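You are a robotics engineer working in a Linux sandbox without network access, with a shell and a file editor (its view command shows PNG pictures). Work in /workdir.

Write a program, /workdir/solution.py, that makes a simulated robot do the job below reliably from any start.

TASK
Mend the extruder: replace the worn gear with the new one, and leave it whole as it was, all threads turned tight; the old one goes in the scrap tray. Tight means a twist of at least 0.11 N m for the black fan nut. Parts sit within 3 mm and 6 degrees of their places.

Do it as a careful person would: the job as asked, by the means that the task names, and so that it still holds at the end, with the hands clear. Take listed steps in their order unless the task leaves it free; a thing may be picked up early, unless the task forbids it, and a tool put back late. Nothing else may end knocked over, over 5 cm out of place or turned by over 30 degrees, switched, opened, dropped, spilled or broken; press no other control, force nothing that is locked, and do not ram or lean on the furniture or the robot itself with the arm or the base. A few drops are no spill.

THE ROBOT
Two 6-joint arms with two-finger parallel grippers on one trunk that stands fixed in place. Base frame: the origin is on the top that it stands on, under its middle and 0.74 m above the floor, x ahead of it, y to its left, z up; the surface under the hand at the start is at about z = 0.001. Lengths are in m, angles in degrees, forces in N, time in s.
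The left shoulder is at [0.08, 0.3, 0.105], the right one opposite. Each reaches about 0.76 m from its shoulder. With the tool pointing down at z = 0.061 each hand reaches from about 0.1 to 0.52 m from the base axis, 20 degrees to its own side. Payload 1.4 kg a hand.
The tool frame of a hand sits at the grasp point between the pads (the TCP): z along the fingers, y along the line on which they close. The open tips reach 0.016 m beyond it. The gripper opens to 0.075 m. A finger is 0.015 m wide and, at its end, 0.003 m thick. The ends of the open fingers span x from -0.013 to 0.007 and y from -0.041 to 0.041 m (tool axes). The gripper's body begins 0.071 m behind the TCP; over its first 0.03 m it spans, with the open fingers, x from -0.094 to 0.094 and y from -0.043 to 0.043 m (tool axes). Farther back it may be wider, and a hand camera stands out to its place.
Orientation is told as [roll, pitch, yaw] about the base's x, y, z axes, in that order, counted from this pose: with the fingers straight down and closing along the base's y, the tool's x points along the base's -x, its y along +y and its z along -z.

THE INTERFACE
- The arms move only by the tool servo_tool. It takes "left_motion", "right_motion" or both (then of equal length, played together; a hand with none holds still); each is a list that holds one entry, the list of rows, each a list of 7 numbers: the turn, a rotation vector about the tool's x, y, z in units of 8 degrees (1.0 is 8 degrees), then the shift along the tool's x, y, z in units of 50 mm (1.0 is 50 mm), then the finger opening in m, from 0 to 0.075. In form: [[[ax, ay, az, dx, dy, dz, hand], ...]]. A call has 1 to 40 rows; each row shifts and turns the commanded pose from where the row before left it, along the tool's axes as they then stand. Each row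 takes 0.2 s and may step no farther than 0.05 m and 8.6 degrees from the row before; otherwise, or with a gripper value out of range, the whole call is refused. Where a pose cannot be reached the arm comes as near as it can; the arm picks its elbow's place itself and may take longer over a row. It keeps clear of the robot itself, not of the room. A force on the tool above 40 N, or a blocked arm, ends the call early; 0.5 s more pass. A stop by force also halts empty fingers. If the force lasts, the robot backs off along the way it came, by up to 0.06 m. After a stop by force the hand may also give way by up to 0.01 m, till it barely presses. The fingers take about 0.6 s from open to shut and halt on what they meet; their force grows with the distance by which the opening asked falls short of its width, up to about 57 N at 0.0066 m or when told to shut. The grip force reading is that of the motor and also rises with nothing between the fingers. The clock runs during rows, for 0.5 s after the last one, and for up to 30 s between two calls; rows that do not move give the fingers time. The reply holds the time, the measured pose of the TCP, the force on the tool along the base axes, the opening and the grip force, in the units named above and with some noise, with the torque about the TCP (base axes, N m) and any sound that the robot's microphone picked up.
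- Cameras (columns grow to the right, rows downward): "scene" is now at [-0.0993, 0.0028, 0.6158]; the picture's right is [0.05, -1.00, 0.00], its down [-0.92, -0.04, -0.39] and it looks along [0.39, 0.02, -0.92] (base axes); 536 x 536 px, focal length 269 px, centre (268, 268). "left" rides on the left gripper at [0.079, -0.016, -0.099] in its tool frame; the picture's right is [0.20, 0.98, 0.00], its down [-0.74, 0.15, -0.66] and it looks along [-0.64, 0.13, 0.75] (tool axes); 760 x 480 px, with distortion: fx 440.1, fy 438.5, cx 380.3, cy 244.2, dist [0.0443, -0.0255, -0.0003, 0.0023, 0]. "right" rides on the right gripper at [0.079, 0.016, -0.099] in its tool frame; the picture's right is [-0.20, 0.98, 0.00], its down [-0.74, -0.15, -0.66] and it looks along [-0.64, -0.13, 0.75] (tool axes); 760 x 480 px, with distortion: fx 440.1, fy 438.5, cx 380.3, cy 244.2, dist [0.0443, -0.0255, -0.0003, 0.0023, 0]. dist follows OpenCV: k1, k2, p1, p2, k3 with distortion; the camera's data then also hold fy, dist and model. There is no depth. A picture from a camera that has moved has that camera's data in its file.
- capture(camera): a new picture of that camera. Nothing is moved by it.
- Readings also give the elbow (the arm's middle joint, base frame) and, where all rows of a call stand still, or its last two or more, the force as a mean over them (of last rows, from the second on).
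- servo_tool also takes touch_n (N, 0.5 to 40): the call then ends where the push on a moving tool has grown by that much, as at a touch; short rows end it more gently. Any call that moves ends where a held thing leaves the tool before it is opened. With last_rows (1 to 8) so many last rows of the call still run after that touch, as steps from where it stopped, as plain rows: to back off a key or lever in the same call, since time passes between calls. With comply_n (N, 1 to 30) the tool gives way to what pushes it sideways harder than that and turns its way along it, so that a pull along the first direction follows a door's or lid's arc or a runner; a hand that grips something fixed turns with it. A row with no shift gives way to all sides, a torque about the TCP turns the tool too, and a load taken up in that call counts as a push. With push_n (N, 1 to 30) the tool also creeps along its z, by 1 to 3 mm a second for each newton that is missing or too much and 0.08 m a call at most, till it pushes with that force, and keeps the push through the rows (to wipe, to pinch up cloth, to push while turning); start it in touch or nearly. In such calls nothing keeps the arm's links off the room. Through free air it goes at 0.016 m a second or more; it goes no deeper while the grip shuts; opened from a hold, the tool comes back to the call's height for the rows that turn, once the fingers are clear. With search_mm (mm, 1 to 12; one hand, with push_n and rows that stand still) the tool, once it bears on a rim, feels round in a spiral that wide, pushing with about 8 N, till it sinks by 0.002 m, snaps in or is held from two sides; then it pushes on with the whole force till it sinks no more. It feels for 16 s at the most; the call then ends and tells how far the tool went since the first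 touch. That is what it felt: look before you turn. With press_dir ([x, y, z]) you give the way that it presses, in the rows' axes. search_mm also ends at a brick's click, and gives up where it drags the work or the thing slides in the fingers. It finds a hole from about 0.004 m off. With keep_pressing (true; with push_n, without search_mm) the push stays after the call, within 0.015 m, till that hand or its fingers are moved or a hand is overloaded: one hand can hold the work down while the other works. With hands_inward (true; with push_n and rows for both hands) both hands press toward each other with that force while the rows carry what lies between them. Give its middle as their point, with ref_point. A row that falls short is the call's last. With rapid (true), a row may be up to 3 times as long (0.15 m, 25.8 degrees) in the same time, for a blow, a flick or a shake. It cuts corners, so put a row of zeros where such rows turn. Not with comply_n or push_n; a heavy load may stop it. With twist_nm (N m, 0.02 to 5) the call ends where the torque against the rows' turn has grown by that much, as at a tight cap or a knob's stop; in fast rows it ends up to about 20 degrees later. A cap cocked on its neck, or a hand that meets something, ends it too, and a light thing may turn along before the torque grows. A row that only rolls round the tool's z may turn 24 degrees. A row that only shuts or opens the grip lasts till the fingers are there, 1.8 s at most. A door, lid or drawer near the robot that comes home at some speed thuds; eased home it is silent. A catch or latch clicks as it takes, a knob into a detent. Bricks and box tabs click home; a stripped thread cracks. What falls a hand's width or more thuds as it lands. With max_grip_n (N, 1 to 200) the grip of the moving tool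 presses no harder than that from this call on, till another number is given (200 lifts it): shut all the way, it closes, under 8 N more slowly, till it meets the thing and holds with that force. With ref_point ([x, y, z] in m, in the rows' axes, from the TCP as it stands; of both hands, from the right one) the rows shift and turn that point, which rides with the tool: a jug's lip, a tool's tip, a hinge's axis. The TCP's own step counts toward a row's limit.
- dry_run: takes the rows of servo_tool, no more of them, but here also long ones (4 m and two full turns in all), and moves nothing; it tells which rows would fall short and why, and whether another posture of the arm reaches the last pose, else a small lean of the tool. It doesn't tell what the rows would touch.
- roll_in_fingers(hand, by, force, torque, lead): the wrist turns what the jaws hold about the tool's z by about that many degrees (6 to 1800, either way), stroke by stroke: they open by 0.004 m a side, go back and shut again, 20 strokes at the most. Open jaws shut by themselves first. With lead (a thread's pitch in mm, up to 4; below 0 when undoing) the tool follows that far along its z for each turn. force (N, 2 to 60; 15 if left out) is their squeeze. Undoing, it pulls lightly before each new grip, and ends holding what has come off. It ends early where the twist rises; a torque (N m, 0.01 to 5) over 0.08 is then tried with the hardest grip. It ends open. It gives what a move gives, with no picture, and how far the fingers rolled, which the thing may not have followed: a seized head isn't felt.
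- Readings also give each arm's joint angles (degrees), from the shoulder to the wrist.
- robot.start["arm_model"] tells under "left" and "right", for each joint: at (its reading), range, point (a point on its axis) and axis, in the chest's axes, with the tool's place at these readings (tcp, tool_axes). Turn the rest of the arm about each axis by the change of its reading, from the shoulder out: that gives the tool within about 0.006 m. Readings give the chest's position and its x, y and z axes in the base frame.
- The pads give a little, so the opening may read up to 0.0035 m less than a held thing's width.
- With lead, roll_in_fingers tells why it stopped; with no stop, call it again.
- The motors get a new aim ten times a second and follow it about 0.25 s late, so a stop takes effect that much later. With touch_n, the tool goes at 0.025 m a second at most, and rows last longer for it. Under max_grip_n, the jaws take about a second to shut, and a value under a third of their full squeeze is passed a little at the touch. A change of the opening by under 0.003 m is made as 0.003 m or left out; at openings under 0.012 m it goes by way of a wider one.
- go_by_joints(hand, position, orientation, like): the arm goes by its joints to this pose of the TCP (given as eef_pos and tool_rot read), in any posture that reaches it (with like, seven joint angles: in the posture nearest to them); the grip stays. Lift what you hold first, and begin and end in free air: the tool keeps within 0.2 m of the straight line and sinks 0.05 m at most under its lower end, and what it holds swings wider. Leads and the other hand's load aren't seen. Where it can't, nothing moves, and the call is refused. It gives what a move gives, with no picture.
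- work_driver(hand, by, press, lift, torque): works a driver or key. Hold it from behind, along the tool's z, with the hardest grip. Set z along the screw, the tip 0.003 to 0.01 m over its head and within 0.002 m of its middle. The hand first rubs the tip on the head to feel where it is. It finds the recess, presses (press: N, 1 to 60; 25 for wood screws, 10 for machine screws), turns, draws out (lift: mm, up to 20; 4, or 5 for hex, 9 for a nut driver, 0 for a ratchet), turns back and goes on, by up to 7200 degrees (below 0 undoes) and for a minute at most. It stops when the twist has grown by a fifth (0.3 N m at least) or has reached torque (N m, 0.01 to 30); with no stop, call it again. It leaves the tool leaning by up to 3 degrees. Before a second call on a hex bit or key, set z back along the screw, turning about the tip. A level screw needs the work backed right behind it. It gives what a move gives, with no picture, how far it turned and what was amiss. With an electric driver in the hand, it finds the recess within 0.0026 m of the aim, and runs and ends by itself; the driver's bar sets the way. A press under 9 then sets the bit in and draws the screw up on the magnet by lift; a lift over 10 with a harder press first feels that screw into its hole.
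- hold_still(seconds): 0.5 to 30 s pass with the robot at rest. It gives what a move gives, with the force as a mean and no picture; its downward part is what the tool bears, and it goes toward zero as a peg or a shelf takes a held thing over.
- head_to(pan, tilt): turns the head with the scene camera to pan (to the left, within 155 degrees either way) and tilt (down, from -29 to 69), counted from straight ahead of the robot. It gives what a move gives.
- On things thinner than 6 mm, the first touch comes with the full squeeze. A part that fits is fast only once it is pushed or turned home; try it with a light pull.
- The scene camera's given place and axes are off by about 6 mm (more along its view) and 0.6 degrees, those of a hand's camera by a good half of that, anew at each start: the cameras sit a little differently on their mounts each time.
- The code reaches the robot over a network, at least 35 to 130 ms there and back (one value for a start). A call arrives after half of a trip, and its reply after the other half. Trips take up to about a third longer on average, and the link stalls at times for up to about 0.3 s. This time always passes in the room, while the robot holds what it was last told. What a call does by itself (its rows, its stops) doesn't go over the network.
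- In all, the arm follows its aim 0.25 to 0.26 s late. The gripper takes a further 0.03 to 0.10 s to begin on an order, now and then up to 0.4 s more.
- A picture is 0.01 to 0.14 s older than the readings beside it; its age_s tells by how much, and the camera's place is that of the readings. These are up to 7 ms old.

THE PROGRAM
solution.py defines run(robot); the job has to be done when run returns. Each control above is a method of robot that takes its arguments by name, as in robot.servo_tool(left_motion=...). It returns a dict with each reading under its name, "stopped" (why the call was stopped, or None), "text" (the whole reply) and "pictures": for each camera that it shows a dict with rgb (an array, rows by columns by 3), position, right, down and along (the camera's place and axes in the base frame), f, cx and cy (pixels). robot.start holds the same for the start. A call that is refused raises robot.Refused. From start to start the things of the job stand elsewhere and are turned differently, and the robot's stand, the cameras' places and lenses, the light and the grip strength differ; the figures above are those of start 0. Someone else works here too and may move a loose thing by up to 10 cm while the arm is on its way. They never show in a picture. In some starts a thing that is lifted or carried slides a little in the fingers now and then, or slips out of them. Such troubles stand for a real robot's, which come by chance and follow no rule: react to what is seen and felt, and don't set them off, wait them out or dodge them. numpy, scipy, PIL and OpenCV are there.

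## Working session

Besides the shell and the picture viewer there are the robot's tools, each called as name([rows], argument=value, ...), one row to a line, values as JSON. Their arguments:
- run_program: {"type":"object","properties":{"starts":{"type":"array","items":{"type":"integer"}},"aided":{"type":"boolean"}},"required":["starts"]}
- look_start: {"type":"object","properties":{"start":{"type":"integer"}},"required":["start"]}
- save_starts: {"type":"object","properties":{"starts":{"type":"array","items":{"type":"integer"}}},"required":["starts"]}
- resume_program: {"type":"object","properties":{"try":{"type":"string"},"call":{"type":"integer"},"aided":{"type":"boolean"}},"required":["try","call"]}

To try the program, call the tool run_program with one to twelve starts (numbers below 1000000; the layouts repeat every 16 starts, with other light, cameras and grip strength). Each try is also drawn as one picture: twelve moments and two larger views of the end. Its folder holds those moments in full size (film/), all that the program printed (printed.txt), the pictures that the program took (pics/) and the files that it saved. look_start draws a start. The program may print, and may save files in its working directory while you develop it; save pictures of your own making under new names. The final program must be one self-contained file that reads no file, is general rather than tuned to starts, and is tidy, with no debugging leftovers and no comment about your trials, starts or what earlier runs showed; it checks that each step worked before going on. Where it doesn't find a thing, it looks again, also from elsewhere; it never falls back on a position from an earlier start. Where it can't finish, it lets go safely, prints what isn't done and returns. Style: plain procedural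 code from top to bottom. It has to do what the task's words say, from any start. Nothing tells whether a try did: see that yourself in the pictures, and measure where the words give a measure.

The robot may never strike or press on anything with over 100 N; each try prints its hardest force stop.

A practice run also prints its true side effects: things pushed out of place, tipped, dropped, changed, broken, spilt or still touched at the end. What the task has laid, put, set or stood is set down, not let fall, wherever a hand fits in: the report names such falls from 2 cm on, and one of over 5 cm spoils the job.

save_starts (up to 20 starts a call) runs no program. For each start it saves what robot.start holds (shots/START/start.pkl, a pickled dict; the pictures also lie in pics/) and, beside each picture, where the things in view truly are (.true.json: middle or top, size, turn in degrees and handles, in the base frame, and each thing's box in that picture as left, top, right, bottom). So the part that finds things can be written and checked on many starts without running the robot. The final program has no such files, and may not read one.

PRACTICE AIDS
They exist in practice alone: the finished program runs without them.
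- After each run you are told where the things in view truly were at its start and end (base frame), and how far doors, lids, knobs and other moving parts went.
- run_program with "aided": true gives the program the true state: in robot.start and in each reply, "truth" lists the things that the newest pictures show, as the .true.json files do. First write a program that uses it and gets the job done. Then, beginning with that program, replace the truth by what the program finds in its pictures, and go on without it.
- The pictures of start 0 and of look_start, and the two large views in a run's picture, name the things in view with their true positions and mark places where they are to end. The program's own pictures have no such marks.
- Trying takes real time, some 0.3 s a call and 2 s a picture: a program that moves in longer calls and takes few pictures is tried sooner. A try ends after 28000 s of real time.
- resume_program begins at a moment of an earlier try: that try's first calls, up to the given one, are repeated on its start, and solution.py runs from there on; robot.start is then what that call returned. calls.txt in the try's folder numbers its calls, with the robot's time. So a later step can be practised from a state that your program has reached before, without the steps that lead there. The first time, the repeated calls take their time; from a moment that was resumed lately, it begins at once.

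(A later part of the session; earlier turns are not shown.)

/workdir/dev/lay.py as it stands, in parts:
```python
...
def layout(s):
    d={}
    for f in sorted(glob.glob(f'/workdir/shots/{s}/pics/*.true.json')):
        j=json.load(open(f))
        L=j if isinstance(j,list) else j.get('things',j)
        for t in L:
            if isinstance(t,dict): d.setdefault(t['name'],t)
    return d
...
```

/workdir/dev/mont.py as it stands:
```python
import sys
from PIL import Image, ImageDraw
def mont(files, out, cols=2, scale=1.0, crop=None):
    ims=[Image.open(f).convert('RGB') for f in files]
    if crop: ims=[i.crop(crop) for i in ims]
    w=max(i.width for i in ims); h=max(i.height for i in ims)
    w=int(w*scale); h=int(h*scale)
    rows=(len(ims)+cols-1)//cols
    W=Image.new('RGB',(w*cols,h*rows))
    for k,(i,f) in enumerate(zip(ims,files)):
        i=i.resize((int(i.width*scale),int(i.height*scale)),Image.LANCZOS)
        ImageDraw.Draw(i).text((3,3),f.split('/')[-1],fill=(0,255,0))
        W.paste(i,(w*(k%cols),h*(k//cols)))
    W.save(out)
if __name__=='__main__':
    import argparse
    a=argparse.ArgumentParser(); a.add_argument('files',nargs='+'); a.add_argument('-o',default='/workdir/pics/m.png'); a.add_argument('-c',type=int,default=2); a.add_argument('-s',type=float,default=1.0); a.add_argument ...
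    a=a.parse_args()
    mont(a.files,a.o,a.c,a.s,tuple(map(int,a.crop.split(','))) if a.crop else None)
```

```bash
cd /workdir; cat dev/core.py
```

```text
from types import SimpleNamespace

import cv2
import numpy as np
from scipy.optimize import least_squares
from scipy.spatial.transform import Rotation

MM = 0.001
DEG = np.pi / 180
UP = np.array([0.0, 0.0, 1.0])
OPEN = 0.075

# The extruder, in its own frame: origin under the motor shaft at table level, metres.
MAT = 0.002
STUDS = np.array([[0.016, -0.016], [-0.016, 0.016]])
GUARD_TOP = 0.113
NUT_TOP = 0.125

# The fingers, in the tool frame with the jaws shut: outer front edge and inner back edge.
TIP = 0.016
FINGER_FRONT = np.array([[5.6, 2.8, 15.2], [5.6, 7.5, -11], [5.7, 25.2, -53]]) * MM
FINGER_BACK = np.array([[-6.1, 0, 15.2], [-10.1, 0, 11], [-20, 0, -1], [-55.3, 2.7, -39]]) * MM

# Colour steps across an edge (inside minus outside); ANY takes every kind of step.
ANY, YELLOW, WOOD, RED, STEEL = np.array(
    [[0, 0, 0], [0.5, 0.5, -1], [0.8, 0.2, -0.7], [1, -0.6, -0.4], [-0.5, 0, 1]])

job = SimpleNamespace()


class Trouble(Exception):
    """A step did not work and could not be put right."""


# ---------------------------------------------------------------- poses

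def pose(p=(0, 0, 0), rotvec=(0, 0, 0)):
    T = np.eye(4)
    T[:3, :3] = cv2.Rodrigues(np.array(rotvec, float))[0]
    T[:3, 3] = p
    return T


def inv(T):
    return np.linalg.inv(T)


def apply(T, points):
    return np.asarray(points) @ T[:3, :3].T + T[:3, 3]


def turn_of(T):
    return Rotation.from_matrix(T[:3, :3]).as_rotvec()


def shifted(T, d):
    return pose(d) @ T


def turned(T, rotvec, about):
    return pose(about, rotvec) @ pose(-np.asarray(about)) @ T


def between(A, B, s):
    T = pose(rotvec=turn_of(B @ inv(A)) * s) @ A
    T[:3, 3] = A[:3, 3] + s * (B[:3, 3] - A[:3, 3])
    return T


def hand_pose(tip, yaw, lean=0.0):
    """Fingertips at tip, the camera looking along yaw, the fingers leaning forward from plumb."""
    return pose(tip, UP * yaw * DEG) @ pose(rotvec=(0, np.pi - lean * DEG, 0)) @ pose((0, 0, -TIP))


def tip_of(T):
    return apply(T, (0, 0, TIP))


# ---------------------------------------------------------------- arms

def make_arm(side):
    model = job.reply["arm_model"][side]
    used = [0, 1, 3, 4, 5, 6]
    chest = np.array(job.reply["chest position"])
    arm = SimpleNamespace(side=side, zero=np.array(model["at"])[used] * DEG, home=np.eye(4))
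    arm.range = np.array(model["range"])[used] * DEG
    arm.points = np.array(model["point"])[used] + chest
    arm.axes = np.array(model["axis"])[used]
    arm.axes /= np.linalg.norm(arm.axes, axis=1, keepdims=True)
    arm.home[:3, :3] = Rotation.from_matrix(np.array(model["tool_axes"]).T).as_matrix()
    arm.home[:3, 3] = np.array(model["tcp"]) + chest
    arm.errors = np.zeros(16)
    arm.sightings = []
    arm.rest = None
    arm.opening = OPEN
    return arm


def reading(arm, name):
    return np.array(job.reply[f"{arm.side}_{name}"])


def read_pose(arm):
    rot = Rotation.from_euler("xyz", reading(arm, "tool_rot"), degrees=True).as_rotvec()
    return pose(reading(arm, "eef_pos"), rot) @ pose(rotvec=(0, np.pi, 0))


def forward(arm, q):
    """The tool's pose at joint angles q, and its Jacobian."""
    T = np.eye(4)
    axes, points = [], []
    for axis, point, angle in zip(arm.axes, arm.points, q - arm.zero):
        axes.append(T[:3, :3] @ axis)
        points.append(apply(T, point))
        step = pose(rotvec=axis * angle)
        step[:3, 3] = point - step[:3, :3] @ point
        T = T @ step
    T = T @ arm.home
    return T, np.c_[np.cross(axes, T[:3, 3] - points), axes].T


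def joints(arm, target):
    """Joint angles for a pose as the motors read it; None where the arm is too short."""
    out = apply(target, (-0.043, 0, -0.167)) - arm.points[0]
    heading = np.arctan2(out[1], out[0])
    roll = (np.arctan2(-target[1, 0], -target[0, 0]) - heading + np.pi) % (2 * np.pi) - np.pi
    q = np.array([heading * arm.axes[0, 2], 0.2, 1.5, 1.2, np.pi / 2, roll * arm.axes[5, 2]])
    for _ in range(25):
        T, jacobian = forward(arm, q)
        miss = np.r_[target[:3, 3] - T[:3, 3], turn_of(target @ inv(T))]
        if np.abs(miss).max() < 1e-6:
            return q
        step = np.linalg.solve(jacobian.T @ jacobian + 1e-6 * np.eye(6), jacobian.T @ miss)
        q = q + step * min(1, 0.4 / np.abs(step).max())
    return None


def modelled(arm, q, errors):
    """Where the tool truly is, given joint offsets, sag and the offsets of base and tool."""
    dq = errors[:6].copy()
    sag = np.sin(np.cumsum(q[1:4])) - (0.2, 1, 0)
    dq[1:4] += errors[6:9] * sag
    T = pose(errors[9:12]) @ forward(arm, q + dq)[0] @ pose(errors[12:15])
    return turned(T, UP * errors[15], T[:3, 3])


def true_of(arm, read):
    q = joints(arm, read)
    if q is None:
        return read
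    T = modelled(arm, q, arm.errors)
    if arm.rest is not None:
        place, fix = arm.rest
        T = between(T, fix @ T, np.exp(-np.sum((T[:3, 3] - place) ** 2) / 0.08 ** 2))
    return T


def read_of(arm, target):
    read = target
    for _ in range(4):
        read = read @ inv(true_of(arm, read)) @ target
    return read


def where(arm):
    return true_of(arm, read_pose(arm))


def slack(arm, target):
    """Degrees left to the nearest joint limit at a true pose; negative when out of reach."""
    q = joints(arm, read_of(arm, target))
    if q is None:
        return -90.0
    return min((q - arm.range[:, 0]).min(), (arm.range[:, 1] - q).min(), q[2] - 25 * DEG) / DEG


def learn(arm, read, true):
    """Refit the arm's errors to all sightings; what is left of the newest holds near it."""
    arm.sightings.append((joints(arm, read), true))
    spread = np.r_[[2 * DEG] * 6, [1 * DEG] * 3, 8 * MM, 8 * MM, 4 * MM, [1.5 * MM] * 3, 1 * DEG]

    def misses(x):
        out = [x]
        for q, seen in arm.sightings[:5] + arm.sightings[5:][-10:]:
            T = modelled(arm, q, x * spread)
            out += [(tip_of(T) - tip_of(seen)) / (0.4 * MM), turn_of(T @ inv(seen)) / (0.2 * DEG)]
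        return np.concatenate(out)

    arm.errors = least_squares(misses, arm.errors / spread, max_nfev=4).x * spread
    arm.rest = true[:3, 3], true @ inv(modelled(arm, arm.sightings[-1][0], arm.errors))


# ---------------------------------------------------------------- motion

def play(arm, path, **options):
    """Send the tool through read poses, as steps from the first one."""
    rows = []
    for before, after in zip(path, path[1:]):
        step = inv(before) @ after
        rows.append([*(turn_of(step) / (8 * DEG)).tolist(), *(step[:3, 3] / 0.05).tolist(),
                     float(arm.opening)])
    for first in range(0, len(rows), 40):
        job.reply = job.robot.servo_tool(**{f"{arm.side}_motion": [rows[first:first + 40]]}, **options)
        if job.reply["stopped"]:
            break
    return job.reply["stopped"]


def steps(A, B, pace):
    return max(1, int(np.ceil(np.linalg.norm(B[:3, 3] - A[:3, 3]) / pace)),
               int(np.ceil(np.linalg.norm(turn_of(inv(A) @ B)) / (7 * DEG))))


def travel(arm, target, pace=0.025):
    """Swing through free air to a true pose, by joint angles, starting and ending gently."""
    start, end = read_pose(arm), read_of(arm, target)
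    q0, q1 = joints(arm, start), joints(arm, end)
    if q1 is None:
        raise Trouble("a pose is out of the arm's reach")
    share = (1 - np.cos(np.linspace(0, np.pi, int(1.6 * steps(start, end, pace)) + 2))) / 2
    if play(arm, [forward(arm, q0 + s * (q1 - q0))[0] for s in share]):
        raise Trouble(f"the arm was stopped on its way: {job.reply['stopped']}")


def slide(arm, target, pace=0.004, start=None, **options):
    """Go straight to a true pose, from where the tool is or from where it was last sent."""
    A = where(arm) if start is None else start
    n = steps(A, target, pace)
    path = [read_of(arm, between(A, target, k / n)) for k in range(n + 1)]
    return play(arm, path, **options)


def settle(arm, target, within=0.4 * MM, tries=6):
    """Correct the tool's place until the joints' friction leaves it on the target."""
    for attempt in range(tries):
        here = where(arm)
        miss = tip_of(target) - tip_of(here)
        twist = np.linalg.norm(turn_of(target @ inv(here)))
        if np.linalg.norm(miss * (1, 1, 0.6)) < within and twist < 0.6 * DEG:
            return True
        A, B = read_pose(arm), read_of(arm, between(here, target, 1 if attempt == 0 else 0.7))
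        n = steps(A, B, 0.01)
        play(arm, [between(A, B, k / n) for k in range(n + 1)] + [B, B])
    return False


def grip(arm, opening, force=200):
    """Set the jaws; returns the opening that they reach."""
    arm.opening = opening
    play(arm, [np.eye(4)] * 2, max_grip_n=force)
    return float(reading(arm, "grip_width"))


# ---------------------------------------------------------------- pictures

def prepare(picture):
    view = SimpleNamespace(rgb=picture["rgb"], pose=np.eye(4))
    axes = np.column_stack([picture["right"], picture["down"], picture["along"]])
    view.pose[:3, :3] = Rotation.from_matrix(axes).as_matrix()
    view.pose[:3, 3] = picture["position"]
    view.focal = np.array([picture["f"], picture.get("fy", picture["f"])])
    view.centre = np.array([picture["cx"], picture["cy"]]) - 0.5
    view.dist = np.array(picture.get("dist", np.zeros(5)), float)
    smooth = cv2.GaussianBlur(view.rgb.astype(np.float32), (0, 0), 0.8)
    view.slopes = [cv2.Sobel(smooth, -1, 1 - k, k, ksize=1) / 2 for k in (0, 1)]
    view.free = np.zeros(view.rgb.shape[:2], np.uint8)
    view.free[6:-4, 4:-4] = 1
    return view


def project(view, points):
    """Pixels of points given in the camera's frame."""
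    depth = np.maximum(points[..., 2], 0.01)
    x, y = np.clip(points[..., 0] / depth, -1.5, 1.5), np.clip(points[..., 1] / depth, -1.5, 1.5)
    k1, k2, p1, p2, k3 = view.dist
    r2 = x * x + y * y
    gain = 1 + r2 * (k1 + r2 * (k2 + r2 * k3))
    bent = [x * gain + 2 * p1 * x * y + p2 * (r2 + 2 * x * x),
            y * gain + 2 * p2 * x * y + p1 * (r2 + 2 * y * y)]
    return np.stack(bent, -1) * view.focal + view.centre


def pixels(view, points):
    return project(view, apply(inv(view.pose), points))


def on_level(view, uv, z):
    """The points at height z that pixels show."""
    matrix = np.array([[view.focal[0], 0, view.centre[0]], [0, view.focal[1], view.centre[1]], [0, 0, 1]])
    flat = cv2.undistortPoints(np.array(uv, float).reshape(-1, 1, 2), matrix, view.dist).reshape(-1, 2)
    rays = np.c_[flat, np.ones(len(flat))] @ view.pose[:3, :3].T
    return view.pose[:3, 3] + rays * (z - view.pose[2, 3]) / np.minimum(rays[:, 2:], -0.02)


def look(arm):
    """A picture of the hand's camera, with its true pose and the fingers masked out."""
    view = prepare(job.robot.capture(camera=arm.side)["pictures"][arm.side])
    view.read = view.pose @ inv(arm.told_mount)
    view.tool = true_of(arm, view.read)
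    view.pose = view.tool @ arm.mount
    half = float(reading(arm, "grip_width")) / 2
    front = np.r_[FINGER_FRONT, FINGER_FRONT * (1, 0, 1)]
    for part in (np.r_[front[[0, 1, 3, 4]], FINGER_BACK[:3]], np.r_[front[[1, 2, 4, 5]], FINGER_BACK[2:]]):
        for sign in (1, -1):
            corners = project(view, apply(inv(arm.mount), (part + (0, half, 0)) * (1, sign, 1)))
            hull = cv2.convexHull(corners.round().astype(np.int32))
            cv2.fillConvexPoly(view.free, hull, 0)
            cv2.polylines(view.free, [hull], True, 0, 7)
    view.free[380:] = 0
    return view


# ---------------------------------------------------------------- fitting edge models
# An edge model has a row for each point: place, direction (the inside lies to its left, seen
# from above) and colour step. A solid is (x, y, foot, top, radius) or (x, y, foot, top, hx, hy).

def line(a, b, n, colour=ANY):
    a, b = np.array(a, float), np.array(b, float)
    share = (np.arange(n) + 0.5) / n
    return np.c_[a + np.outer(share, b - a), np.tile(np.r_[(b - a) / np.linalg.norm(b - a), colour], (n, 1))]


def arc(centre, radius, n, colour=ANY, start=0, end=360):
    t = (start + (end - start) * (np.arange(n) + 0.5) / n) * DEG
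    out = np.c_[np.cos(t), np.sin(t), 0 * t]
    return np.c_[centre + radius * out, np.sign(end - start) * np.cross(UP, out), np.tile(colour, (n, 1))]


def box(hx, hy, z, n, colour=ANY, inset=2 * MM):
    corners = np.array([[-hx, -hy, z], [hx, -hy, z], [hx, hy, z], [-hx, hy, z]])
    sides = []
    for a, b in zip(corners, np.roll(corners, -1, 0)):
        cut = inset * (b - a) / np.linalg.norm(b - a)
        sides.append(line(a + cut, b - cut, n, colour))
    return np.vstack(sides)


def flanks(centre, radius, foot, top, eye, n, colour=ANY):
    """The two outlines of an upright cylinder as seen from eye."""
    to = eye[:2] - centre
    bearing, half = np.arctan2(to[1], to[0]), np.arccos(min(radius / np.linalg.norm(to), 1))
    right, left = (centre + radius * np.array([np.cos(t), np.sin(t)]) for t in (bearing + half, bearing - half))
    return np.r_[line([*right, foot], [*right, top], n, colour), line([*left, top], [*left, foot], n, colour)]


def moved(T, edges):
    return np.c_[apply(T, edges[:, :3]), edges[:, 3:6] @ T[:3, :3].T, edges[:, 6:]]


def hidden(points, eye, solids, skin=0.3 * MM):
    """Which points the solids hide from eye."""
    ray = eye - points + 1e-9
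    out = np.zeros(len(points), bool)
    for x, y, foot, top, *size in solids:
        rel = points - (x, y, (foot + top) / 2)
        half = np.array([size[0], size[-1], (top - foot) / 2]) - skin
        ends = np.sort([(-half - rel) / ray, (half - rel) / ray], axis=0)
        enter, leave = ends[0].max(1), ends[1].min(1)
        if len(size) == 1:
            a, b = (ray[:, :2] ** 2).sum(1), (rel[:, :2] * ray[:, :2]).sum(1)
            root = np.sqrt(np.maximum(b * b - a * ((rel[:, :2] ** 2).sum(1) - half[0] ** 2), 0))
            enter, leave = np.maximum(enter, (-b - root) / a), np.minimum(leave, (-b + root) / a)
        out |= leave > np.maximum(enter, 0)
    return out


def unmasked(view, uv):
    height, width = view.free.shape
    at = np.clip(uv.round(), 0, (width - 1, height - 1)).astype(int)
    return view.free[at[..., 1], at[..., 0]] > 0


def outline(view, T, edges):
    """Pixels of an edge model at pose T in the camera's frame, and their inward normals."""
    uv = project(view, apply(T, edges[:, :3]))
    along = project(view, apply(T, edges[:, :3] + 0.1 * MM * edges[:, 3:6])) - uv
    along /= np.linalg.norm(along, axis=1, keepdims=True) + 1e-12
    return uv, np.c_[along[:, 1], -along[:, 0]]


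def contrast(view, uv, normals, colours):
    """How strongly each edge point's colour step shows at its row of trial pixels."""
    grid = uv.astype(np.float32)
    step = sum(cv2.remap(view.slopes[k], grid, None, cv2.INTER_LINEAR) * normals[:, None, k:k + 1]
               for k in (0, 1))
    signed = (step * colours[:, None]).sum(2)
    strength = np.where(colours.any(1)[:, None], signed, 0.6 * np.linalg.norm(step, axis=2))
    return np.maximum(strength, 0) * unmasked(view, uv)


def nearest_edges(view, uv, normals, colours, reach):
    """Distance along its normal from each point to the best edge near it, and that edge's strength."""
    s = np.arange(-reach - 0.5, reach + 0.6, 0.5)
    r = contrast(view, uv[:, None] + s[:, None] * normals[:, None], normals, colours)
    peak = (r[:, 1:-1] >= r[:, :-2]) & (r[:, 1:-1] > r[:, 2:]) & (r[:, :-2] * r[:, 2:] > 0)
    merit = peak * np.sqrt(r[:, 1:-1]) * np.exp(-(s[1:-1] / reach) ** 2)
    i, k = np.arange(len(r)), merit.argmax(1) + 1
    a, b, c = r[i, k - 1], r[i, k], r[i, k + 1]
    return s[k] + 0.25 * (a - c) / np.minimum(a - 2 * b + c, -1e-6), b * (merit.max(1) > 0)


def fit(view, T, edges, spread, sweep=0, reaches=(5, 4, 3, 2, 2)):
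    """Move a model, believed at T in the camera's frame, onto the picture's edges.

    spread is the doubt in its six freedoms (mm and degrees, model axes), sweep the pixels by which
    it may be off as a whole. Returns the pose and the share of the edges that were found.
    """
    spread = np.array(spread) * np.repeat([MM, DEG], 3)

    def at(x):
        return T @ pose(x[:3] * spread[:3], x[3:] * spread[3:])

    def slopes(x, uv):
        return np.stack([project(view, apply(at(x + 0.01 * e), edges[:, :3])) - uv for e in np.eye(6)], 2) / 0.01

    x = np.zeros(6)
    if len(edges) < 6:
        return T, 0.0
    if sweep:
        uv, normals = outline(view, T, edges)
        span = np.arange(-sweep, sweep + 0.1, 1.5)
        offsets = np.stack(np.meshgrid(span, span), -1).reshape(-1, 2)
        few = slice(None, None, len(edges) // 200 + 1)
        merit = np.sqrt(contrast(view, uv[few, None] + offsets, normals[few], edges[few, 6:])).sum(0)
        J = slopes(x, uv).mean(0)
        x = J.T @ np.linalg.solve(J @ J.T + 0.1 * np.eye(2), offsets[merit.argmax()])
    for reach in reaches:
        uv, normals = outline(view, at(x), edges)
        off, strength = nearest_edges(view, uv, normals, edges[:, 6:], reach)
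        J = np.einsum("nk,nkj->nj", normals, slopes(x, uv))
        dx = np.zeros(6)
        for _ in range(4):
            weight = np.clip(strength / 5, 0, 1) / (1 + ((off - J @ dx) / (reach / 4)) ** 2) / (reach / 3) ** 2
            dx = np.linalg.solve(J.T @ (J * weight[:, None]) + np.eye(6), J.T @ (weight * off) - x)
        x = x + dx
    found = (np.abs(off - J @ dx) < 0.8) & (strength > 1.2)
    return at(x), found.sum() / max(unmasked(view, uv).sum(), 0.3 * len(edges))


def visible(view, T, edges, solids):
    """The points of a model at true pose T that its solids leave in view."""
    return edges[~hidden(edges[:, :3], apply(inv(T), view.pose[:3, 3]), solids)]


# ---------------------------------------------------------------- the hand and its camera

def finger_edges(opening):
    edges = []
    for sign in (1, -1):
        def side(points):
            return (np.array(points) + (0, opening / 2, 0)) * (1, sign, 1)
        front, back = side(FINGER_FRONT), side(FINGER_BACK)
        edges += [line(front[k], front[k + 1], n) for k, n in enumerate((14, 20))]
        edges += [line(back[k], back[k + 1], n) for k, n in enumerate((3, 8, 20))]
        edges.append(line(*side([[5.3 * MM, 0.5 * MM, TIP], [5.3 * MM, 2 * MM, TIP]]), 3))
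    return np.vstack(edges)


def find_mount(arm):
    """Where the camera sits on the hand, from the outline of the open fingers."""
    job.reply = job.robot.hold_still(seconds=0.5)
    view = prepare(job.robot.capture(camera=arm.side)["pictures"][arm.side])
    arm.told_mount = inv(read_pose(arm)) @ view.pose
    centre = inv(arm.told_mount) @ pose(arm.told_mount[:3, 3])
    edges = moved(pose(-arm.told_mount[:3, 3]), finger_edges(float(reading(arm, "grip_width"))))
    best = 0
    for depth in (0, -5 * MM, 5 * MM):
        T, share = fit(view, shifted(centre, (0, 0, depth)), edges, (4, 4, 4, 0.3, 0.3, 0.3), 36, (12, 9, 6, 4, 3, 2, 2))
        if share > best:
            best, arm.mount = share, pose(arm.told_mount[:3, 3]) @ inv(T)
    return best


# ---------------------------------------------------------------- the extruder

def guard_edges():
    """The top of the fan guard, about its middle."""
    middle = np.zeros(3)
    quarter = [arc(middle, r * MM, n, YELLOW, a, b) for r, n, a, b in
               ((3.8, 2, 65, 25), (5.95, 3, 22, 68), (10.25, 5, 78, 12), (12.45, 6, 10, 80), (16.7, 7, 82, 8))]
    for near, far in ((7 * MM, 9 * MM), (13.3 * MM, 15.5 * MM)):
        quarter += [line((near, -1.1 * MM, 0), (far, -1.1 * MM, 0), 2, YELLOW),
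                    line((far, 1.1 * MM, 0), (near, 1.1 * MM, 0), 2, YELLOW)]
    quarter.append(arc((0.016, 0.016, 0), 2.25 * MM, 6, YELLOW, 360, 0))
    quarters = [moved(pose(rotvec=UP * k * np.pi / 2), np.vstack(quarter)) for k in range(4)]
    return np.vstack(quarters + [box(0.0205, 0.0205, 0, 10, YELLOW, MM)])


def plate_edges():
    return np.vstack([box(0.040, 0.0599, 0.0108, 16, WOOD, 6 * MM)]
                     + [arc((0, y, 0.0113), 4.25 * MM, 10, STEEL) for y in (0.048, -0.048)])


def sight_whole(arm, first=False):
    """Measure the hand's true pose against the assembled extruder."""
    view = look(arm)
    solids = [(0, 0, 0.024, GUARD_TOP, 0.0205, 0.0205), (0, 0, 0.010, 0.024, 0.0255, 0.0255)]
    solids += [(*stud, GUARD_TOP, NUT_TOP, 0.0085) for stud in STUDS]
    pivot = pose(UP * GUARD_TOP)
    guard = visible(view, job.extruder, moved(pivot, guard_edges()), solids)
    T = inv(view.pose) @ job.extruder @ pivot
    T, share = fit(view, T, moved(inv(pivot), guard), (10, 10, 6, 3, 3, 3) if first else (3, 3, 3, 1, 1, 1), 75 if first else 24)
    view.pose = job.extruder @ pivot @ inv(T)
    both = np.r_[guard, visible(view, job.extruder, plate_edges(), solids)]
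    T, share = fit(view, T, moved(inv(pivot), both), (1, 1, 1, 1, 1, 1), 0, (9, 6, 4, 3, 2, 2))
    seen = job.extruder @ pivot @ inv(T) @ inv(arm.mount)
    note("sight", share, (tip_of(seen) - tip_of(view.tool)) / MM, turn_of(seen @ inv(view.tool)) / DEG)
    draw(view, T, moved(inv(pivot), both))
    if share > 0.55:
        learn(arm, view.read, seen)
    return share > 0.55
```

```bash
cd /workdir; cat dev/e7.py; cat dev/e8.py; cat dev/t7.py; cat dev/lay.py; cat dev/build.py; cat dev/e5.py dev/e6.py
```

```text
def nut_pose(c, z, yaw, lean):
    return hand_pose(c + UP * z, yaw, lean) @ pose((0, 0, 0.004))

def stroke(arm, c, z0, z1, y0, y1, lean, step=8, **o):
    n = int(np.ceil(abs(y1 - y0) / step))
    return play(arm, [read_of(arm, nut_pose(c, z0 + (z1 - z0) * s, y0 + (y1 - y0) * s, lean)) for s in np.linspace(0, 1, n + 1)], **o)

def run(robot):
    job.robot = Counting(robot); job.reply = robot.start
    g = [t for t in robot.start['truth'] if t['name'] == 'fan guard'][0]['centre']
    job.extruder = pose((g[0], g[1] - 0.0005, 0))
    arm = job.arm = make_arm('left')
    E = job.extruder[:3, 3]
    travel(arm, hand_pose((0.37, 0.27, 0.16), -10, 15))
    travel(arm, hand_pose(E + (0, 0, 0.16), -30, 25))
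    note('mount', find_mount(arm), (arm.mount - arm.told_mount)[:3, 3] / MM, turn_of(arm.mount @ inv(arm.told_mount)) / DEG)
    for k, (d, yaw, lean) in enumerate([((-0.01, 0, 0.15), -45, 15), ((0, 0, 0.145), 15, 12), ((0, 0, 0.145), -110, 12), ((-0.03, 0.02, 0.14), -40, 5), ((0.01, -0.01, 0.14), -50, 16)]):
        travel(arm, hand_pose(E + d, yaw, lean))
        sight_whole(arm, k == 0)
    note(arm.errors[:9] / DEG, arm.errors[9:15] / MM, arm.errors[15] / DEG)
    c = E + np.r_[STUDS[0], 0]; lean = 12; lo, hi = -110, 10
    note('slack', [round(slack(arm, nut_pose(c, .125, y, lean)), 1) for y in range(-150, 60, 20)])
    grip(arm, 0.026)
    T = nut_pose(c, 0.138, lo, lean); travel(arm, T); sight_whole(arm); settle(arm, T)
    z = 0.121
    T = nut_pose(c, z, lo, lean); slide(arm, T); settle(arm, T); state(arm)
    for k in range(24):
        grip(arm, 0.0, 20); z0 = tip_of(where(arm))[2]
        stroke(arm, c, z, z + 0.003, lo, hi, lean); state(arm, f'undo {k}')
        if tip_of(where(arm))[2] - z0 > 0.002: break
        grip(arm, 0.026); z += 0.0007 / 3
        stroke(arm, c, z + 0.003 - 0.0007 / 3, z, hi, lo, lean); settle(arm, nut_pose(c, z, lo, lean), 0.8 * MM)
        if k % 6 == 0: look(arm); truth('nut')
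    look(arm); truth('nut')
    slide(arm, nut_pose(c, 0.14, hi, lean), 0.002, touch_n=4); state(arm, 'off'); sight_whole(arm); truth('nut')
    checkpoint()
    T = nut_pose(c, 0.135, hi, lean); slide(arm, T); settle(arm, T); state(arm)
    slide(arm, nut_pose(c, z - 0.003, hi, lean), 0.001, touch_n=3); state(arm, 'on'); look(arm); truth('nut')
    grip(arm, 0.026); settle(arm, nut_pose(c, z, hi, lean)); look(arm); truth('nut')
    for k in range(26):
        grip(arm, 0.0, 20)
        stop = stroke(arm, c, z, z - 0.0015, hi, lo, lean, twist_nm=0.08); state(arm, f'do {k}')
        if stop: break
        grip(arm, 0.026); z = max(z - 0.0007 / 3, 0.121)
        stroke(arm, c, z - 0.0015, z, lo, hi, lean); settle(arm, nut_pose(c, z, hi, lean), 0.8 * MM)
        if k % 6 == 0: look(arm); truth('nut')
    look(arm); truth('nut'); checkpoint()
    for tw in (0.05, 0.1, 0.15, 0.2, 0.25, 0.3, 0.4, 0.5, 0.7):
        grip(arm, 0.026); travel(arm, nut_pose(c, z + 0.002, -35, lean)); settle(arm, nut_pose(c, z, -35, lean))
        grip(arm, 0.0, 200); job.reply = job.robot.hold_still(seconds=1); state(arm, 'rest')
        stroke(arm, c, z, z, -35, -95, lean, 2, twist_nm=tw); state(arm, f'tight {tw}')
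        job.reply = job.robot.hold_still(seconds=1); state(arm, 'held'); look(arm); truth('nut')
def nut_pose(c, z, yaw, lean):
    return hand_pose(c + UP * z, yaw, lean) @ pose((0, 0, 0.004))

def stroke(arm, c, z0, z1, y0, y1, lean, step=8, **o):
    n = int(np.ceil(abs(y1 - y0) / step))
    return play(arm, [read_of(arm, nut_pose(c, z0 + (z1 - z0) * s, y0 + (y1 - y0) * s, lean)) for s in np.linspace(0, 1, n + 1)], **o)

def yaw_of(k, arm):
    job.robot.capture(camera='left')
    n = [t for t in DBG.truth if 'nut' in t['name'] and (t['centre'][0] < job.extruder[0, 3]) == bool(k)]
    return n[0]['yaw'] if n else None

def run(robot):
    job.robot = Counting(robot); job.reply = robot.start
    g = [t for t in robot.start['truth'] if t['name'] == 'fan guard'][0]['centre']
    job.extruder = pose((g[0], g[1] - 0.0005, 0))
    arm = job.arm = make_arm('left')
    E = job.extruder[:3, 3]
    travel(arm, hand_pose((0.37, 0.27, 0.16), -10, 15))
    travel(arm, hand_pose(E + (0, 0, 0.16), -30, 25))
    note('mount', find_mount(arm), (arm.mount - arm.told_mount)[:3, 3] / MM, turn_of(arm.mount @ inv(arm.told_mount)) / DEG)
    for k, (d, yaw, lean) in enumerate([((-0.01, 0, 0.15), -45, 15), ((0, 0, 0.145), 15, 12), ((0, 0, 0.145), -110, 12), ((-0.03, 0.02, 0.14), -40, 5), ((0.01, -0.01, 0.14), -50, 16)]):
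        travel(arm, hand_pose(E + d, yaw, lean))
        sight_whole(arm, k == 0)
    z = 0.1205
    for k, lean, force in ((1, 0, 30), (0, 8, 200)):
        c = E + np.r_[STUDS[k], 0]; y = -10
        grip(arm, 0.026)
        T = nut_pose(c, 0.138, y, lean); travel(arm, T); sight_whole(arm); settle(arm, T)
        T = nut_pose(c, z, y, lean); slide(arm, T); settle(arm, T)
        grip(arm, 0.0, force)
        for d in [6] * 7 + [-6] * 23 + [6] * 5:
            stroke(arm, c, z, z, y, y + d, lean, 3); y += d
            job.reply = job.robot.hold_still(seconds=1.0)
            T = where(arm); F, M = reading(arm, 'ft_force'), reading(arm, 'moment')
            q6 = -(M + np.cross(T[:3, 0] * 0.043, F)) @ T[:3, 2]
            print(k, 'cmd', y, 'tool %.1f' % np.degrees(np.arctan2(-T[1, 0], -T[0, 0])), 'nut', yaw_of(k, arm), 'F', F, 'M', M, 'roll %.3f' % q6, 'g', job.reply['left_grip_width'], job.reply['left_finger_force'], *[l for l in job.reply['text'].split('\n') if 'sound' in l])
        grip(arm, 0.026); slide(arm, nut_pose(c, 0.14, y, lean))
from off import *
import time
def parts():
    job.parts=[make_part('worn gear',gear_face,8.65,14,(0,0,.055),4),make_part('bearing',bearing_face,8,8,(0,0,.069),6),make_part('cover',cover_face,21,8,(0,0,.078),6),make_part('sink',sink_face,20.6,11,(0,0,.086),8),make_part('fan',fan_face,20.5,10,(0,0,.097),8),make_part('guard',guard_face,20.5,6,(0,0,.107),4.5),make_part('nut',nut_face,8.35,12,(0,0,.113),8)]
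    for p in job.parts: p.place='table'
    return {p.kind:p for p in job.parts}
ims=[]
for run,st,n,op,kinds in [('006_start7',197,62,.029,'nut'),('006_start7',197,125,.054,'guard'),('006_start7',197,152,.054,'fan'),('006_start7',197,180,.054,'sink'),('006_start7',197,204,.055,'cover'),('007_start7',283,249,.029,'bearing'),('007_start7',283,284,.03,'gear nut'),('007_start7',283,302,.05,'gear'),('006_start7',197,214,.05,'guard sink fan cover nut gear bearing'),('007_start7',283,279,.016,'nut bearing fan sink')]:
    arm=state_of(run,st); P=parts(); v=load(run,n,arm,op)
    tip=tip_of(v.tool); ray=tip-v.pose[:3,3]; c=tip+ray*(FLOOR-tip[2])/ray[2]
    for k in kinds.split():
        p=P[k]; t=time.time()
        M=matches(v,p.face,c,.15,[0] if p.round else np.arange(0,p.period,7.5),.8*MM,3); t=time.time()-t
        out=[]
        for Q,s in M:
            ed=in_view(v,part_edges(p,Q,v)); mv,sh=fit(v,ed,Q,(2,2,1,.5,.5,0 if p.round else 4),0,(4,3,2,2))
            out.append((rel(mv@Q),round(float(s),2),round(float(sh),2),bool(looks_like(p,mv@Q,v))))
            if len(out)==1: ims.append(zoom(v,moved(mv,ed),70,2))
        print(n,k,'%.2fs'%t,*out)
sheet(ims,5)
import json,glob,numpy as np
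def layout(s):
    d={}
    for f in sorted(glob.glob(f'/workdir/shots/{s}/pics/*.true.json')):
        j=json.load(open(f))
        L=j if isinstance(j,list) else j.get('things',j)
        for t in L:
            if isinstance(t,dict): d.setdefault(t['name'],t)
    return d
if __name__=='__main__':
  for s in range(16):
    d=layout(s)
    E=np.array(d['fan guard']['centre'])
    g=d.get('new gear'); t=d.get('scrap tray')
    print(s,E[:2],'gear',g and g['centre'],g and (np.array(g['centre'])-[E[0],E[1],0]).round(3),'tray',t['top'],(np.array(t['top'])-[E[0],E[1],0]).round(3),t['yaw'])
import sys, base64
# build.py part1 part2 ... [run_dir call]
args=sys.argv[1:]; extra=''
if args[-1].isdigit():
    call=args.pop(); run=args.pop()
    extra=f"\nRESUME_CALL={call}\nRESUME_STATE={base64.b64encode(open(f'/workdir/runs/{run}/state_{call}.pkl','rb').read())!r}\n"
src=''.join(open(f'/workdir/dev/{a}.py').read()+'\n' for a in args)
open('/workdir/solution.py','w').write(src+extra); compile(src,'s','exec')
def put(arm, spot, yaw, below, names):
    E = job.extruder[:3, 3]
    T = where(arm); slide(arm, shifted(T, UP * (0.15 - tip_of(T)[2])), 0.003); look(arm); truth(*names)
    travel(arm, hand_pose(E + (*spot, 0.15), yaw), 0.015)
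    travel(arm, hand_pose(E + (*spot, 0.03), yaw), 0.015); state(arm, 'over'); look(arm); truth(*names)
    r = slide(arm, hand_pose(E + (*spot, MAT + below - 0.006), yaw), 0.002, touch_n=3); state(arm, 'down'); look(arm); truth(*names)
    grip(arm, float(reading(arm, 'grip_width')) + 0.014); state(arm, 'open')
    slide(arm, hand_pose(E + (*spot, 0.03), yaw), 0.006); look(arm); truth(*names)
    travel(arm, hand_pose(E + (*spot, 0.15), yaw))

def run(robot):
    restore(robot)
    arm = job.arm; arm.opening = 0.0
    E = job.extruder[:3, 3]
    put(arm, (-0.07, 0.12), 0, 0.004, ['nut'])
    c = E + np.r_[STUDS[0], 0]
    grip(arm, 0.027)
    T = hand_pose(c + UP * 0.135, -30); travel(arm, T); settle(arm, T); sight_whole(arm); settle(arm, T); state(arm)
    T = hand_pose(c + UP * 0.1165, -30); slide(arm, T); settle(arm, T); state(arm)
    for k in range(3):
        job.reply = job.robot.roll_in_fingers(hand='left', by=-1800, force=20, lead=-0.75)
        state(arm, 'roll'); look(arm); truth('nut')
        if reading(arm, 'grip_width') < 0.019: break
    arm.opening = 0.0
    put(arm, (-0.07, 0.16), 0, 0.004, ['nut'])
    checkpoint()
    for name, z, spot in (('guard', 0.1085, (0.0, 0.13)), ('fan', 0.100, (0.0, 0.21)), ('sink', 0.089, (0.08, 0.13)), ('cover', 0.080, (0.08, 0.21))):
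        grip(arm, 0.056)
        T = hand_pose(E + UP * 0.135, 0); travel(arm, T); settle(arm, T); look(arm)
        if name == 'guard': sight_whole(arm); settle(arm, T)
        T = hand_pose(E + UP * z, 0); slide(arm, T); settle(arm, T); state(arm, name); look(arm)
        grip(arm, 0.0, 15); state(arm, 'shut'); look(arm)
        put(arm, spot, 0, 0.002, [name])
        checkpoint()
    grip(arm, 0.05)
    for d, yaw, lean in [((0, 0, 0.135), 0, 0), ((0, 0, 0.135), -45, 0), ((0, 0, 0.135), -90, 0), ((0, 0, 0.135), 45, 0), ((0, 0, 0.10), -45, 0), ((0, 0, 0.085), -45, 0), ((0, 0, 0.135), -45, 0)]:
        travel(arm, hand_pose(E + d, yaw, lean)); state(arm); look(arm)
    truth('gear', 'bearing')
    checkpoint()
def sight_open(arm):
    view = look(arm); pivot = pose(UP * 0.07)
    ed = np.vstack([plate_edges(), box(.0211, .0211, .055, 14, RED)] + [arc((*s, .078), .0045, 16) for s in STUDS]
                   + [flanks(s, .0018, .085, .11, apply(inv(job.extruder), view.pose[:3, 3]), 8) for s in STUDS])
    ed = visible(view, job.extruder, ed, [(0, 0, .01, .055, .0209, .0209), (0, 0, .01, .024, .0255, .0255), (0, 0, .055, .077, .008)] + [(*s, .055, .078, .0045) for s in STUDS] + [(*s, .055, .125, .0018) for s in STUDS])
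    T, share = fit(view, inv(view.pose) @ job.extruder @ pivot, moved(inv(pivot), ed), (1.5, 1.5, 1.5, .4, .4, .4), 9, (6, 4, 3, 2, 2))
    seen = job.extruder @ pivot @ inv(T) @ inv(arm.mount)
    note("sight", share, (tip_of(seen) - tip_of(view.tool)) / MM, turn_of(seen @ inv(view.tool)) / DEG)
    draw(view, T, moved(inv(pivot), ed))
    if share > .55: learn(arm, view.read, seen)

def put(arm, spot, yaw, below, names):
    E = job.extruder[:3, 3]
    T = where(arm); slide(arm, shifted(T, UP * 0.008), 0.002); state(arm, 'up'); look(arm); truth(*names)
    slide(arm, shifted(T, UP * (0.15 - tip_of(T)[2])), 0.003); state(arm, 'top'); look(arm); truth(*names)
    travel(arm, hand_pose(E + (*spot, 0.15), yaw), 0.015)
    travel(arm, hand_pose(E + (*spot, 0.03), yaw), 0.015); look(arm)
    r = slide(arm, hand_pose(E + (*spot, MAT + below - 0.006), yaw), 0.002, touch_n=3); state(arm, 'down'); look(arm); truth(*names)
    grip(arm, float(reading(arm, 'grip_width')) + 0.014)
    slide(arm, hand_pose(E + (*spot, 0.03), yaw), 0.006); look(arm); truth(*names)
    travel(arm, hand_pose(E + (*spot, 0.15), yaw))

def run(robot):
    restore(robot)
    arm = job.arm
    E = job.extruder[:3, 3]
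    for name, z, spot in (('bearing', 0.071, (-0.07, 0.20)), ('worn', 0.065, (-0.12, 0.14))):
        grip(arm, 0.023)
        T = hand_pose(E + UP * 0.135, -50); travel(arm, T); settle(arm, T); sight_open(arm); settle(arm, T)
        T = hand_pose(E + UP * 0.083, -50); slide(arm, T); sight_open(arm); settle(arm, T); state(arm, name)
        T = hand_pose(E + UP * z, -50); slide(arm, T, 0.002, touch_n=4); state(arm, name); look(arm)
        grip(arm, 0.0, 20); state(arm, 'shut'); look(arm)
        put(arm, spot, -20, 0.002 if name == 'bearing' else 0.01, [name])
        checkpoint()
    grip(arm, 0.05)
    for d, yaw, lean in [((0, 0, 0.135), 0, 0), ((0, 0, 0.135), -90, 0), ((0, 0, 0.135), 45, 0), ((0, 0, 0.135), -45, 0), ((0, 0, 0.085), -45, 0), ((0, 0, 0.135), -45, 0)]:
        travel(arm, hand_pose(E + d, yaw, lean)); sight_open(arm)
    G = np.array([.142, .067, 0])
    travel(arm, hand_pose(G + UP * 0.15, -70))
    for z, yaw, lean in [(0.06, -70, 0), (0.02, -70, 0), (0.02, -130, 0), (0.02, -10, 0), (0.005, -70, 30), (0.06, -70, 0)]:
        travel(arm, hand_pose(G + UP * (z + 0.005), yaw, lean)); look(arm)
    checkpoint()
```

View /workdir/start0/pics/000_scene.png

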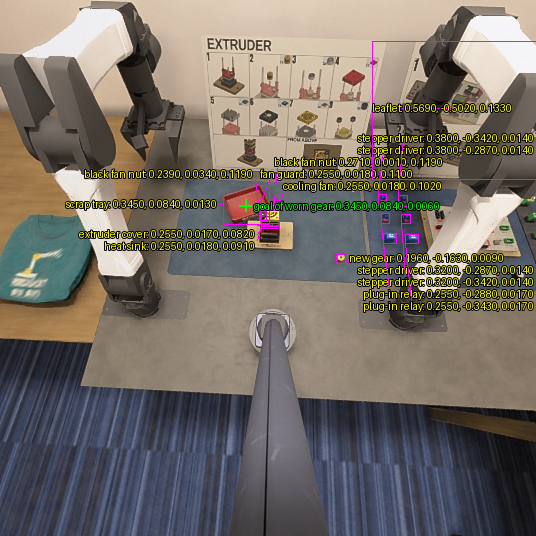

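```bash
cd /workdir; python3 dev/lay.py; python3 dev/mont.py $(for s in $(seq 0 15); do ls shots/$s/pics/*scene.png; done) -c 4 -s 1.0 --crop 60,20,500,350; python3 - <<'E'
import sys; sys.path.insert(0,'dev')
from lay import layout
d=layout(0)
for k,v in d.items(): print(k, {a:b for a,b in v.items() if a not in('name',)})
E
```

```text
0 [0.255 0.018] gear [0.196, -0.163, 0.009] [-0.059 -0.181  0.009] tray [0.345, 0.084, 0.006] [0.09  0.066 0.006] -65.0
1 [0.305 0.068] gear [0.177, 0.092, 0.008] [-0.128  0.024  0.008] tray [0.206, -0.101, 0.006] [-0.099 -0.169  0.006] -64.0
2 [0.305 0.068] gear None None tray [0.27, -0.112, 0.006] [-0.035 -0.18   0.006] 112.0
3 [0.305 0.018] gear [0.174, -0.02, 0.007] [-0.131 -0.038  0.007] tray [0.282, -0.174, 0.006] [-0.023 -0.192  0.006] 96.0
4 [ 0.305 -0.032] gear None None tray [0.349, -0.234, 0.006] [ 0.044 -0.202  0.006] 90.0
5 [0.255 0.018] gear [0.2, -0.077, 0.009] [-0.055 -0.095  0.009] tray [0.318, -0.103, 0.006] [ 0.063 -0.121  0.006] 55.0
6 [0.305 0.118] gear [0.231, 0.109, 0.009] [-0.074 -0.009  0.009] tray [0.222, -0.064, 0.006] [-0.083 -0.182  0.006] 54.0
7 [0.305 0.168] gear [0.142, 0.067, 0.007] [-0.163 -0.101  0.007] tray [0.211, -0.078, 0.006] [-0.094 -0.246  0.006] 84.0
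8 [0.255 0.068] gear [0.17, 0.049, 0.009] [-0.085 -0.019  0.009] tray [0.236, -0.111, 0.006] [-0.019 -0.179  0.006] 172.0
9 [ 0.305 -0.032] gear [0.192, -0.142, 0.009] [-0.113 -0.11   0.009] tray [0.293, -0.233, 0.006] [-0.012 -0.201  0.006] 121.0
10 [0.305 0.068] gear [0.155, 0.067, 0.007] [-0.15  -0.001  0.007] tray [0.259, -0.09, 0.006] [-0.046 -0.158  0.006] -98.0
11 [0.305 0.068] gear [0.105, -0.027, 0.007] [-0.2   -0.095  0.007] tray [0.355, -0.123, 0.006] [ 0.05  -0.191  0.006] 14.0
12 [0.305 0.018] gear [0.292, -0.079, 0.009] [-0.013 -0.097  0.009] tray [0.145, -0.097, 0.005] [-0.16  -0.115  0.005] 56.0
13 [0.305 0.068] gear [0.261, -0.084, 0.009] [-0.044 -0.152  0.009] tray [0.396, 0.02, 0.006] [ 0.091 -0.048  0.006] 81.0
14 [0.305 0.068] gear [0.451, 0.111, 0.009] [0.146 0.043 0.009] tray [0.291, -0.081, 0.006] [-0.014 -0.149  0.006] 135.0
15 [0.305 0.118] gear [0.119, -0.039, 0.007] [-0.186 -0.157  0.007] tray [0.31, -0.048, 0.006] [ 0.005 -0.166  0.006] 70.0
new gear {'centre': [0.196, -0.163, 0.009], 'size': [0.017, 0.017, 0.014], 'yaw': 155.0, 'tilt': 0, 'foot_top_z': [0.002, 0.016]}
extruder cover {'centre': [0.255, 0.017, 0.082], 'size': [0.042, 0.042, 0.008], 'yaw': -90.0, 'tilt': 0, 'foot_top_z': [0.078, 0.086]}
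heat sink {'centre': [0.255, 0.018, 0.091], 'size': [0.041, 0.041, 0.011], 'yaw': -90.0, 'tilt': 0, 'foot_top_z': [0.086, 0.097]}
cooling fan {'centre': [0.255, 0.018, 0.102], 'size': [0.041, 0.041, 0.01], 'yaw': -90.0, 'tilt': 0, 'foot_top_z': [0.097, 0.107]}
fan guard {'centre': [0.255, 0.018, 0.11], 'size': [0.041, 0.041, 0.006], 'yaw': -90.0, 'tilt': 0, 'foot_top_z': [0.107, 0.113]}
black fan nut {'centre': [0.271, 0.001, 0.119], 'size': [0.017, 0.017, 0.012], 'yaw': -90.0, 'tilt': 0, 'foot_top_z': [0.113, 0.125]}
scrap tray {'top': [0.345, 0.084, 0.006], 'size': [0.1, 0.076], 'yaw': -65.0}
stepper driver {'centre': [0.38, -0.287, 0.014], 'size': [0.016, 0.021, 0.023], 'yaw': -90.0, 'tilt': 0, 'foot_top_z': [0.002, 0.025]}
plug-in relay {'centre': [0.255, -0.288, 0.017], 'size': [0.022, 0.016, 0.03], 'yaw': -90.0, 'tilt': 0, 'foot_top_z': [0.002, 0.032]}
leaflet {'centre': [0.569, -0.502, 0.133], 'size': [0.42, 0.193, 0.265], 'yaw': -90.0, 'tilt': 0, 'foot_top_z': [0.0, 0.265]}
```

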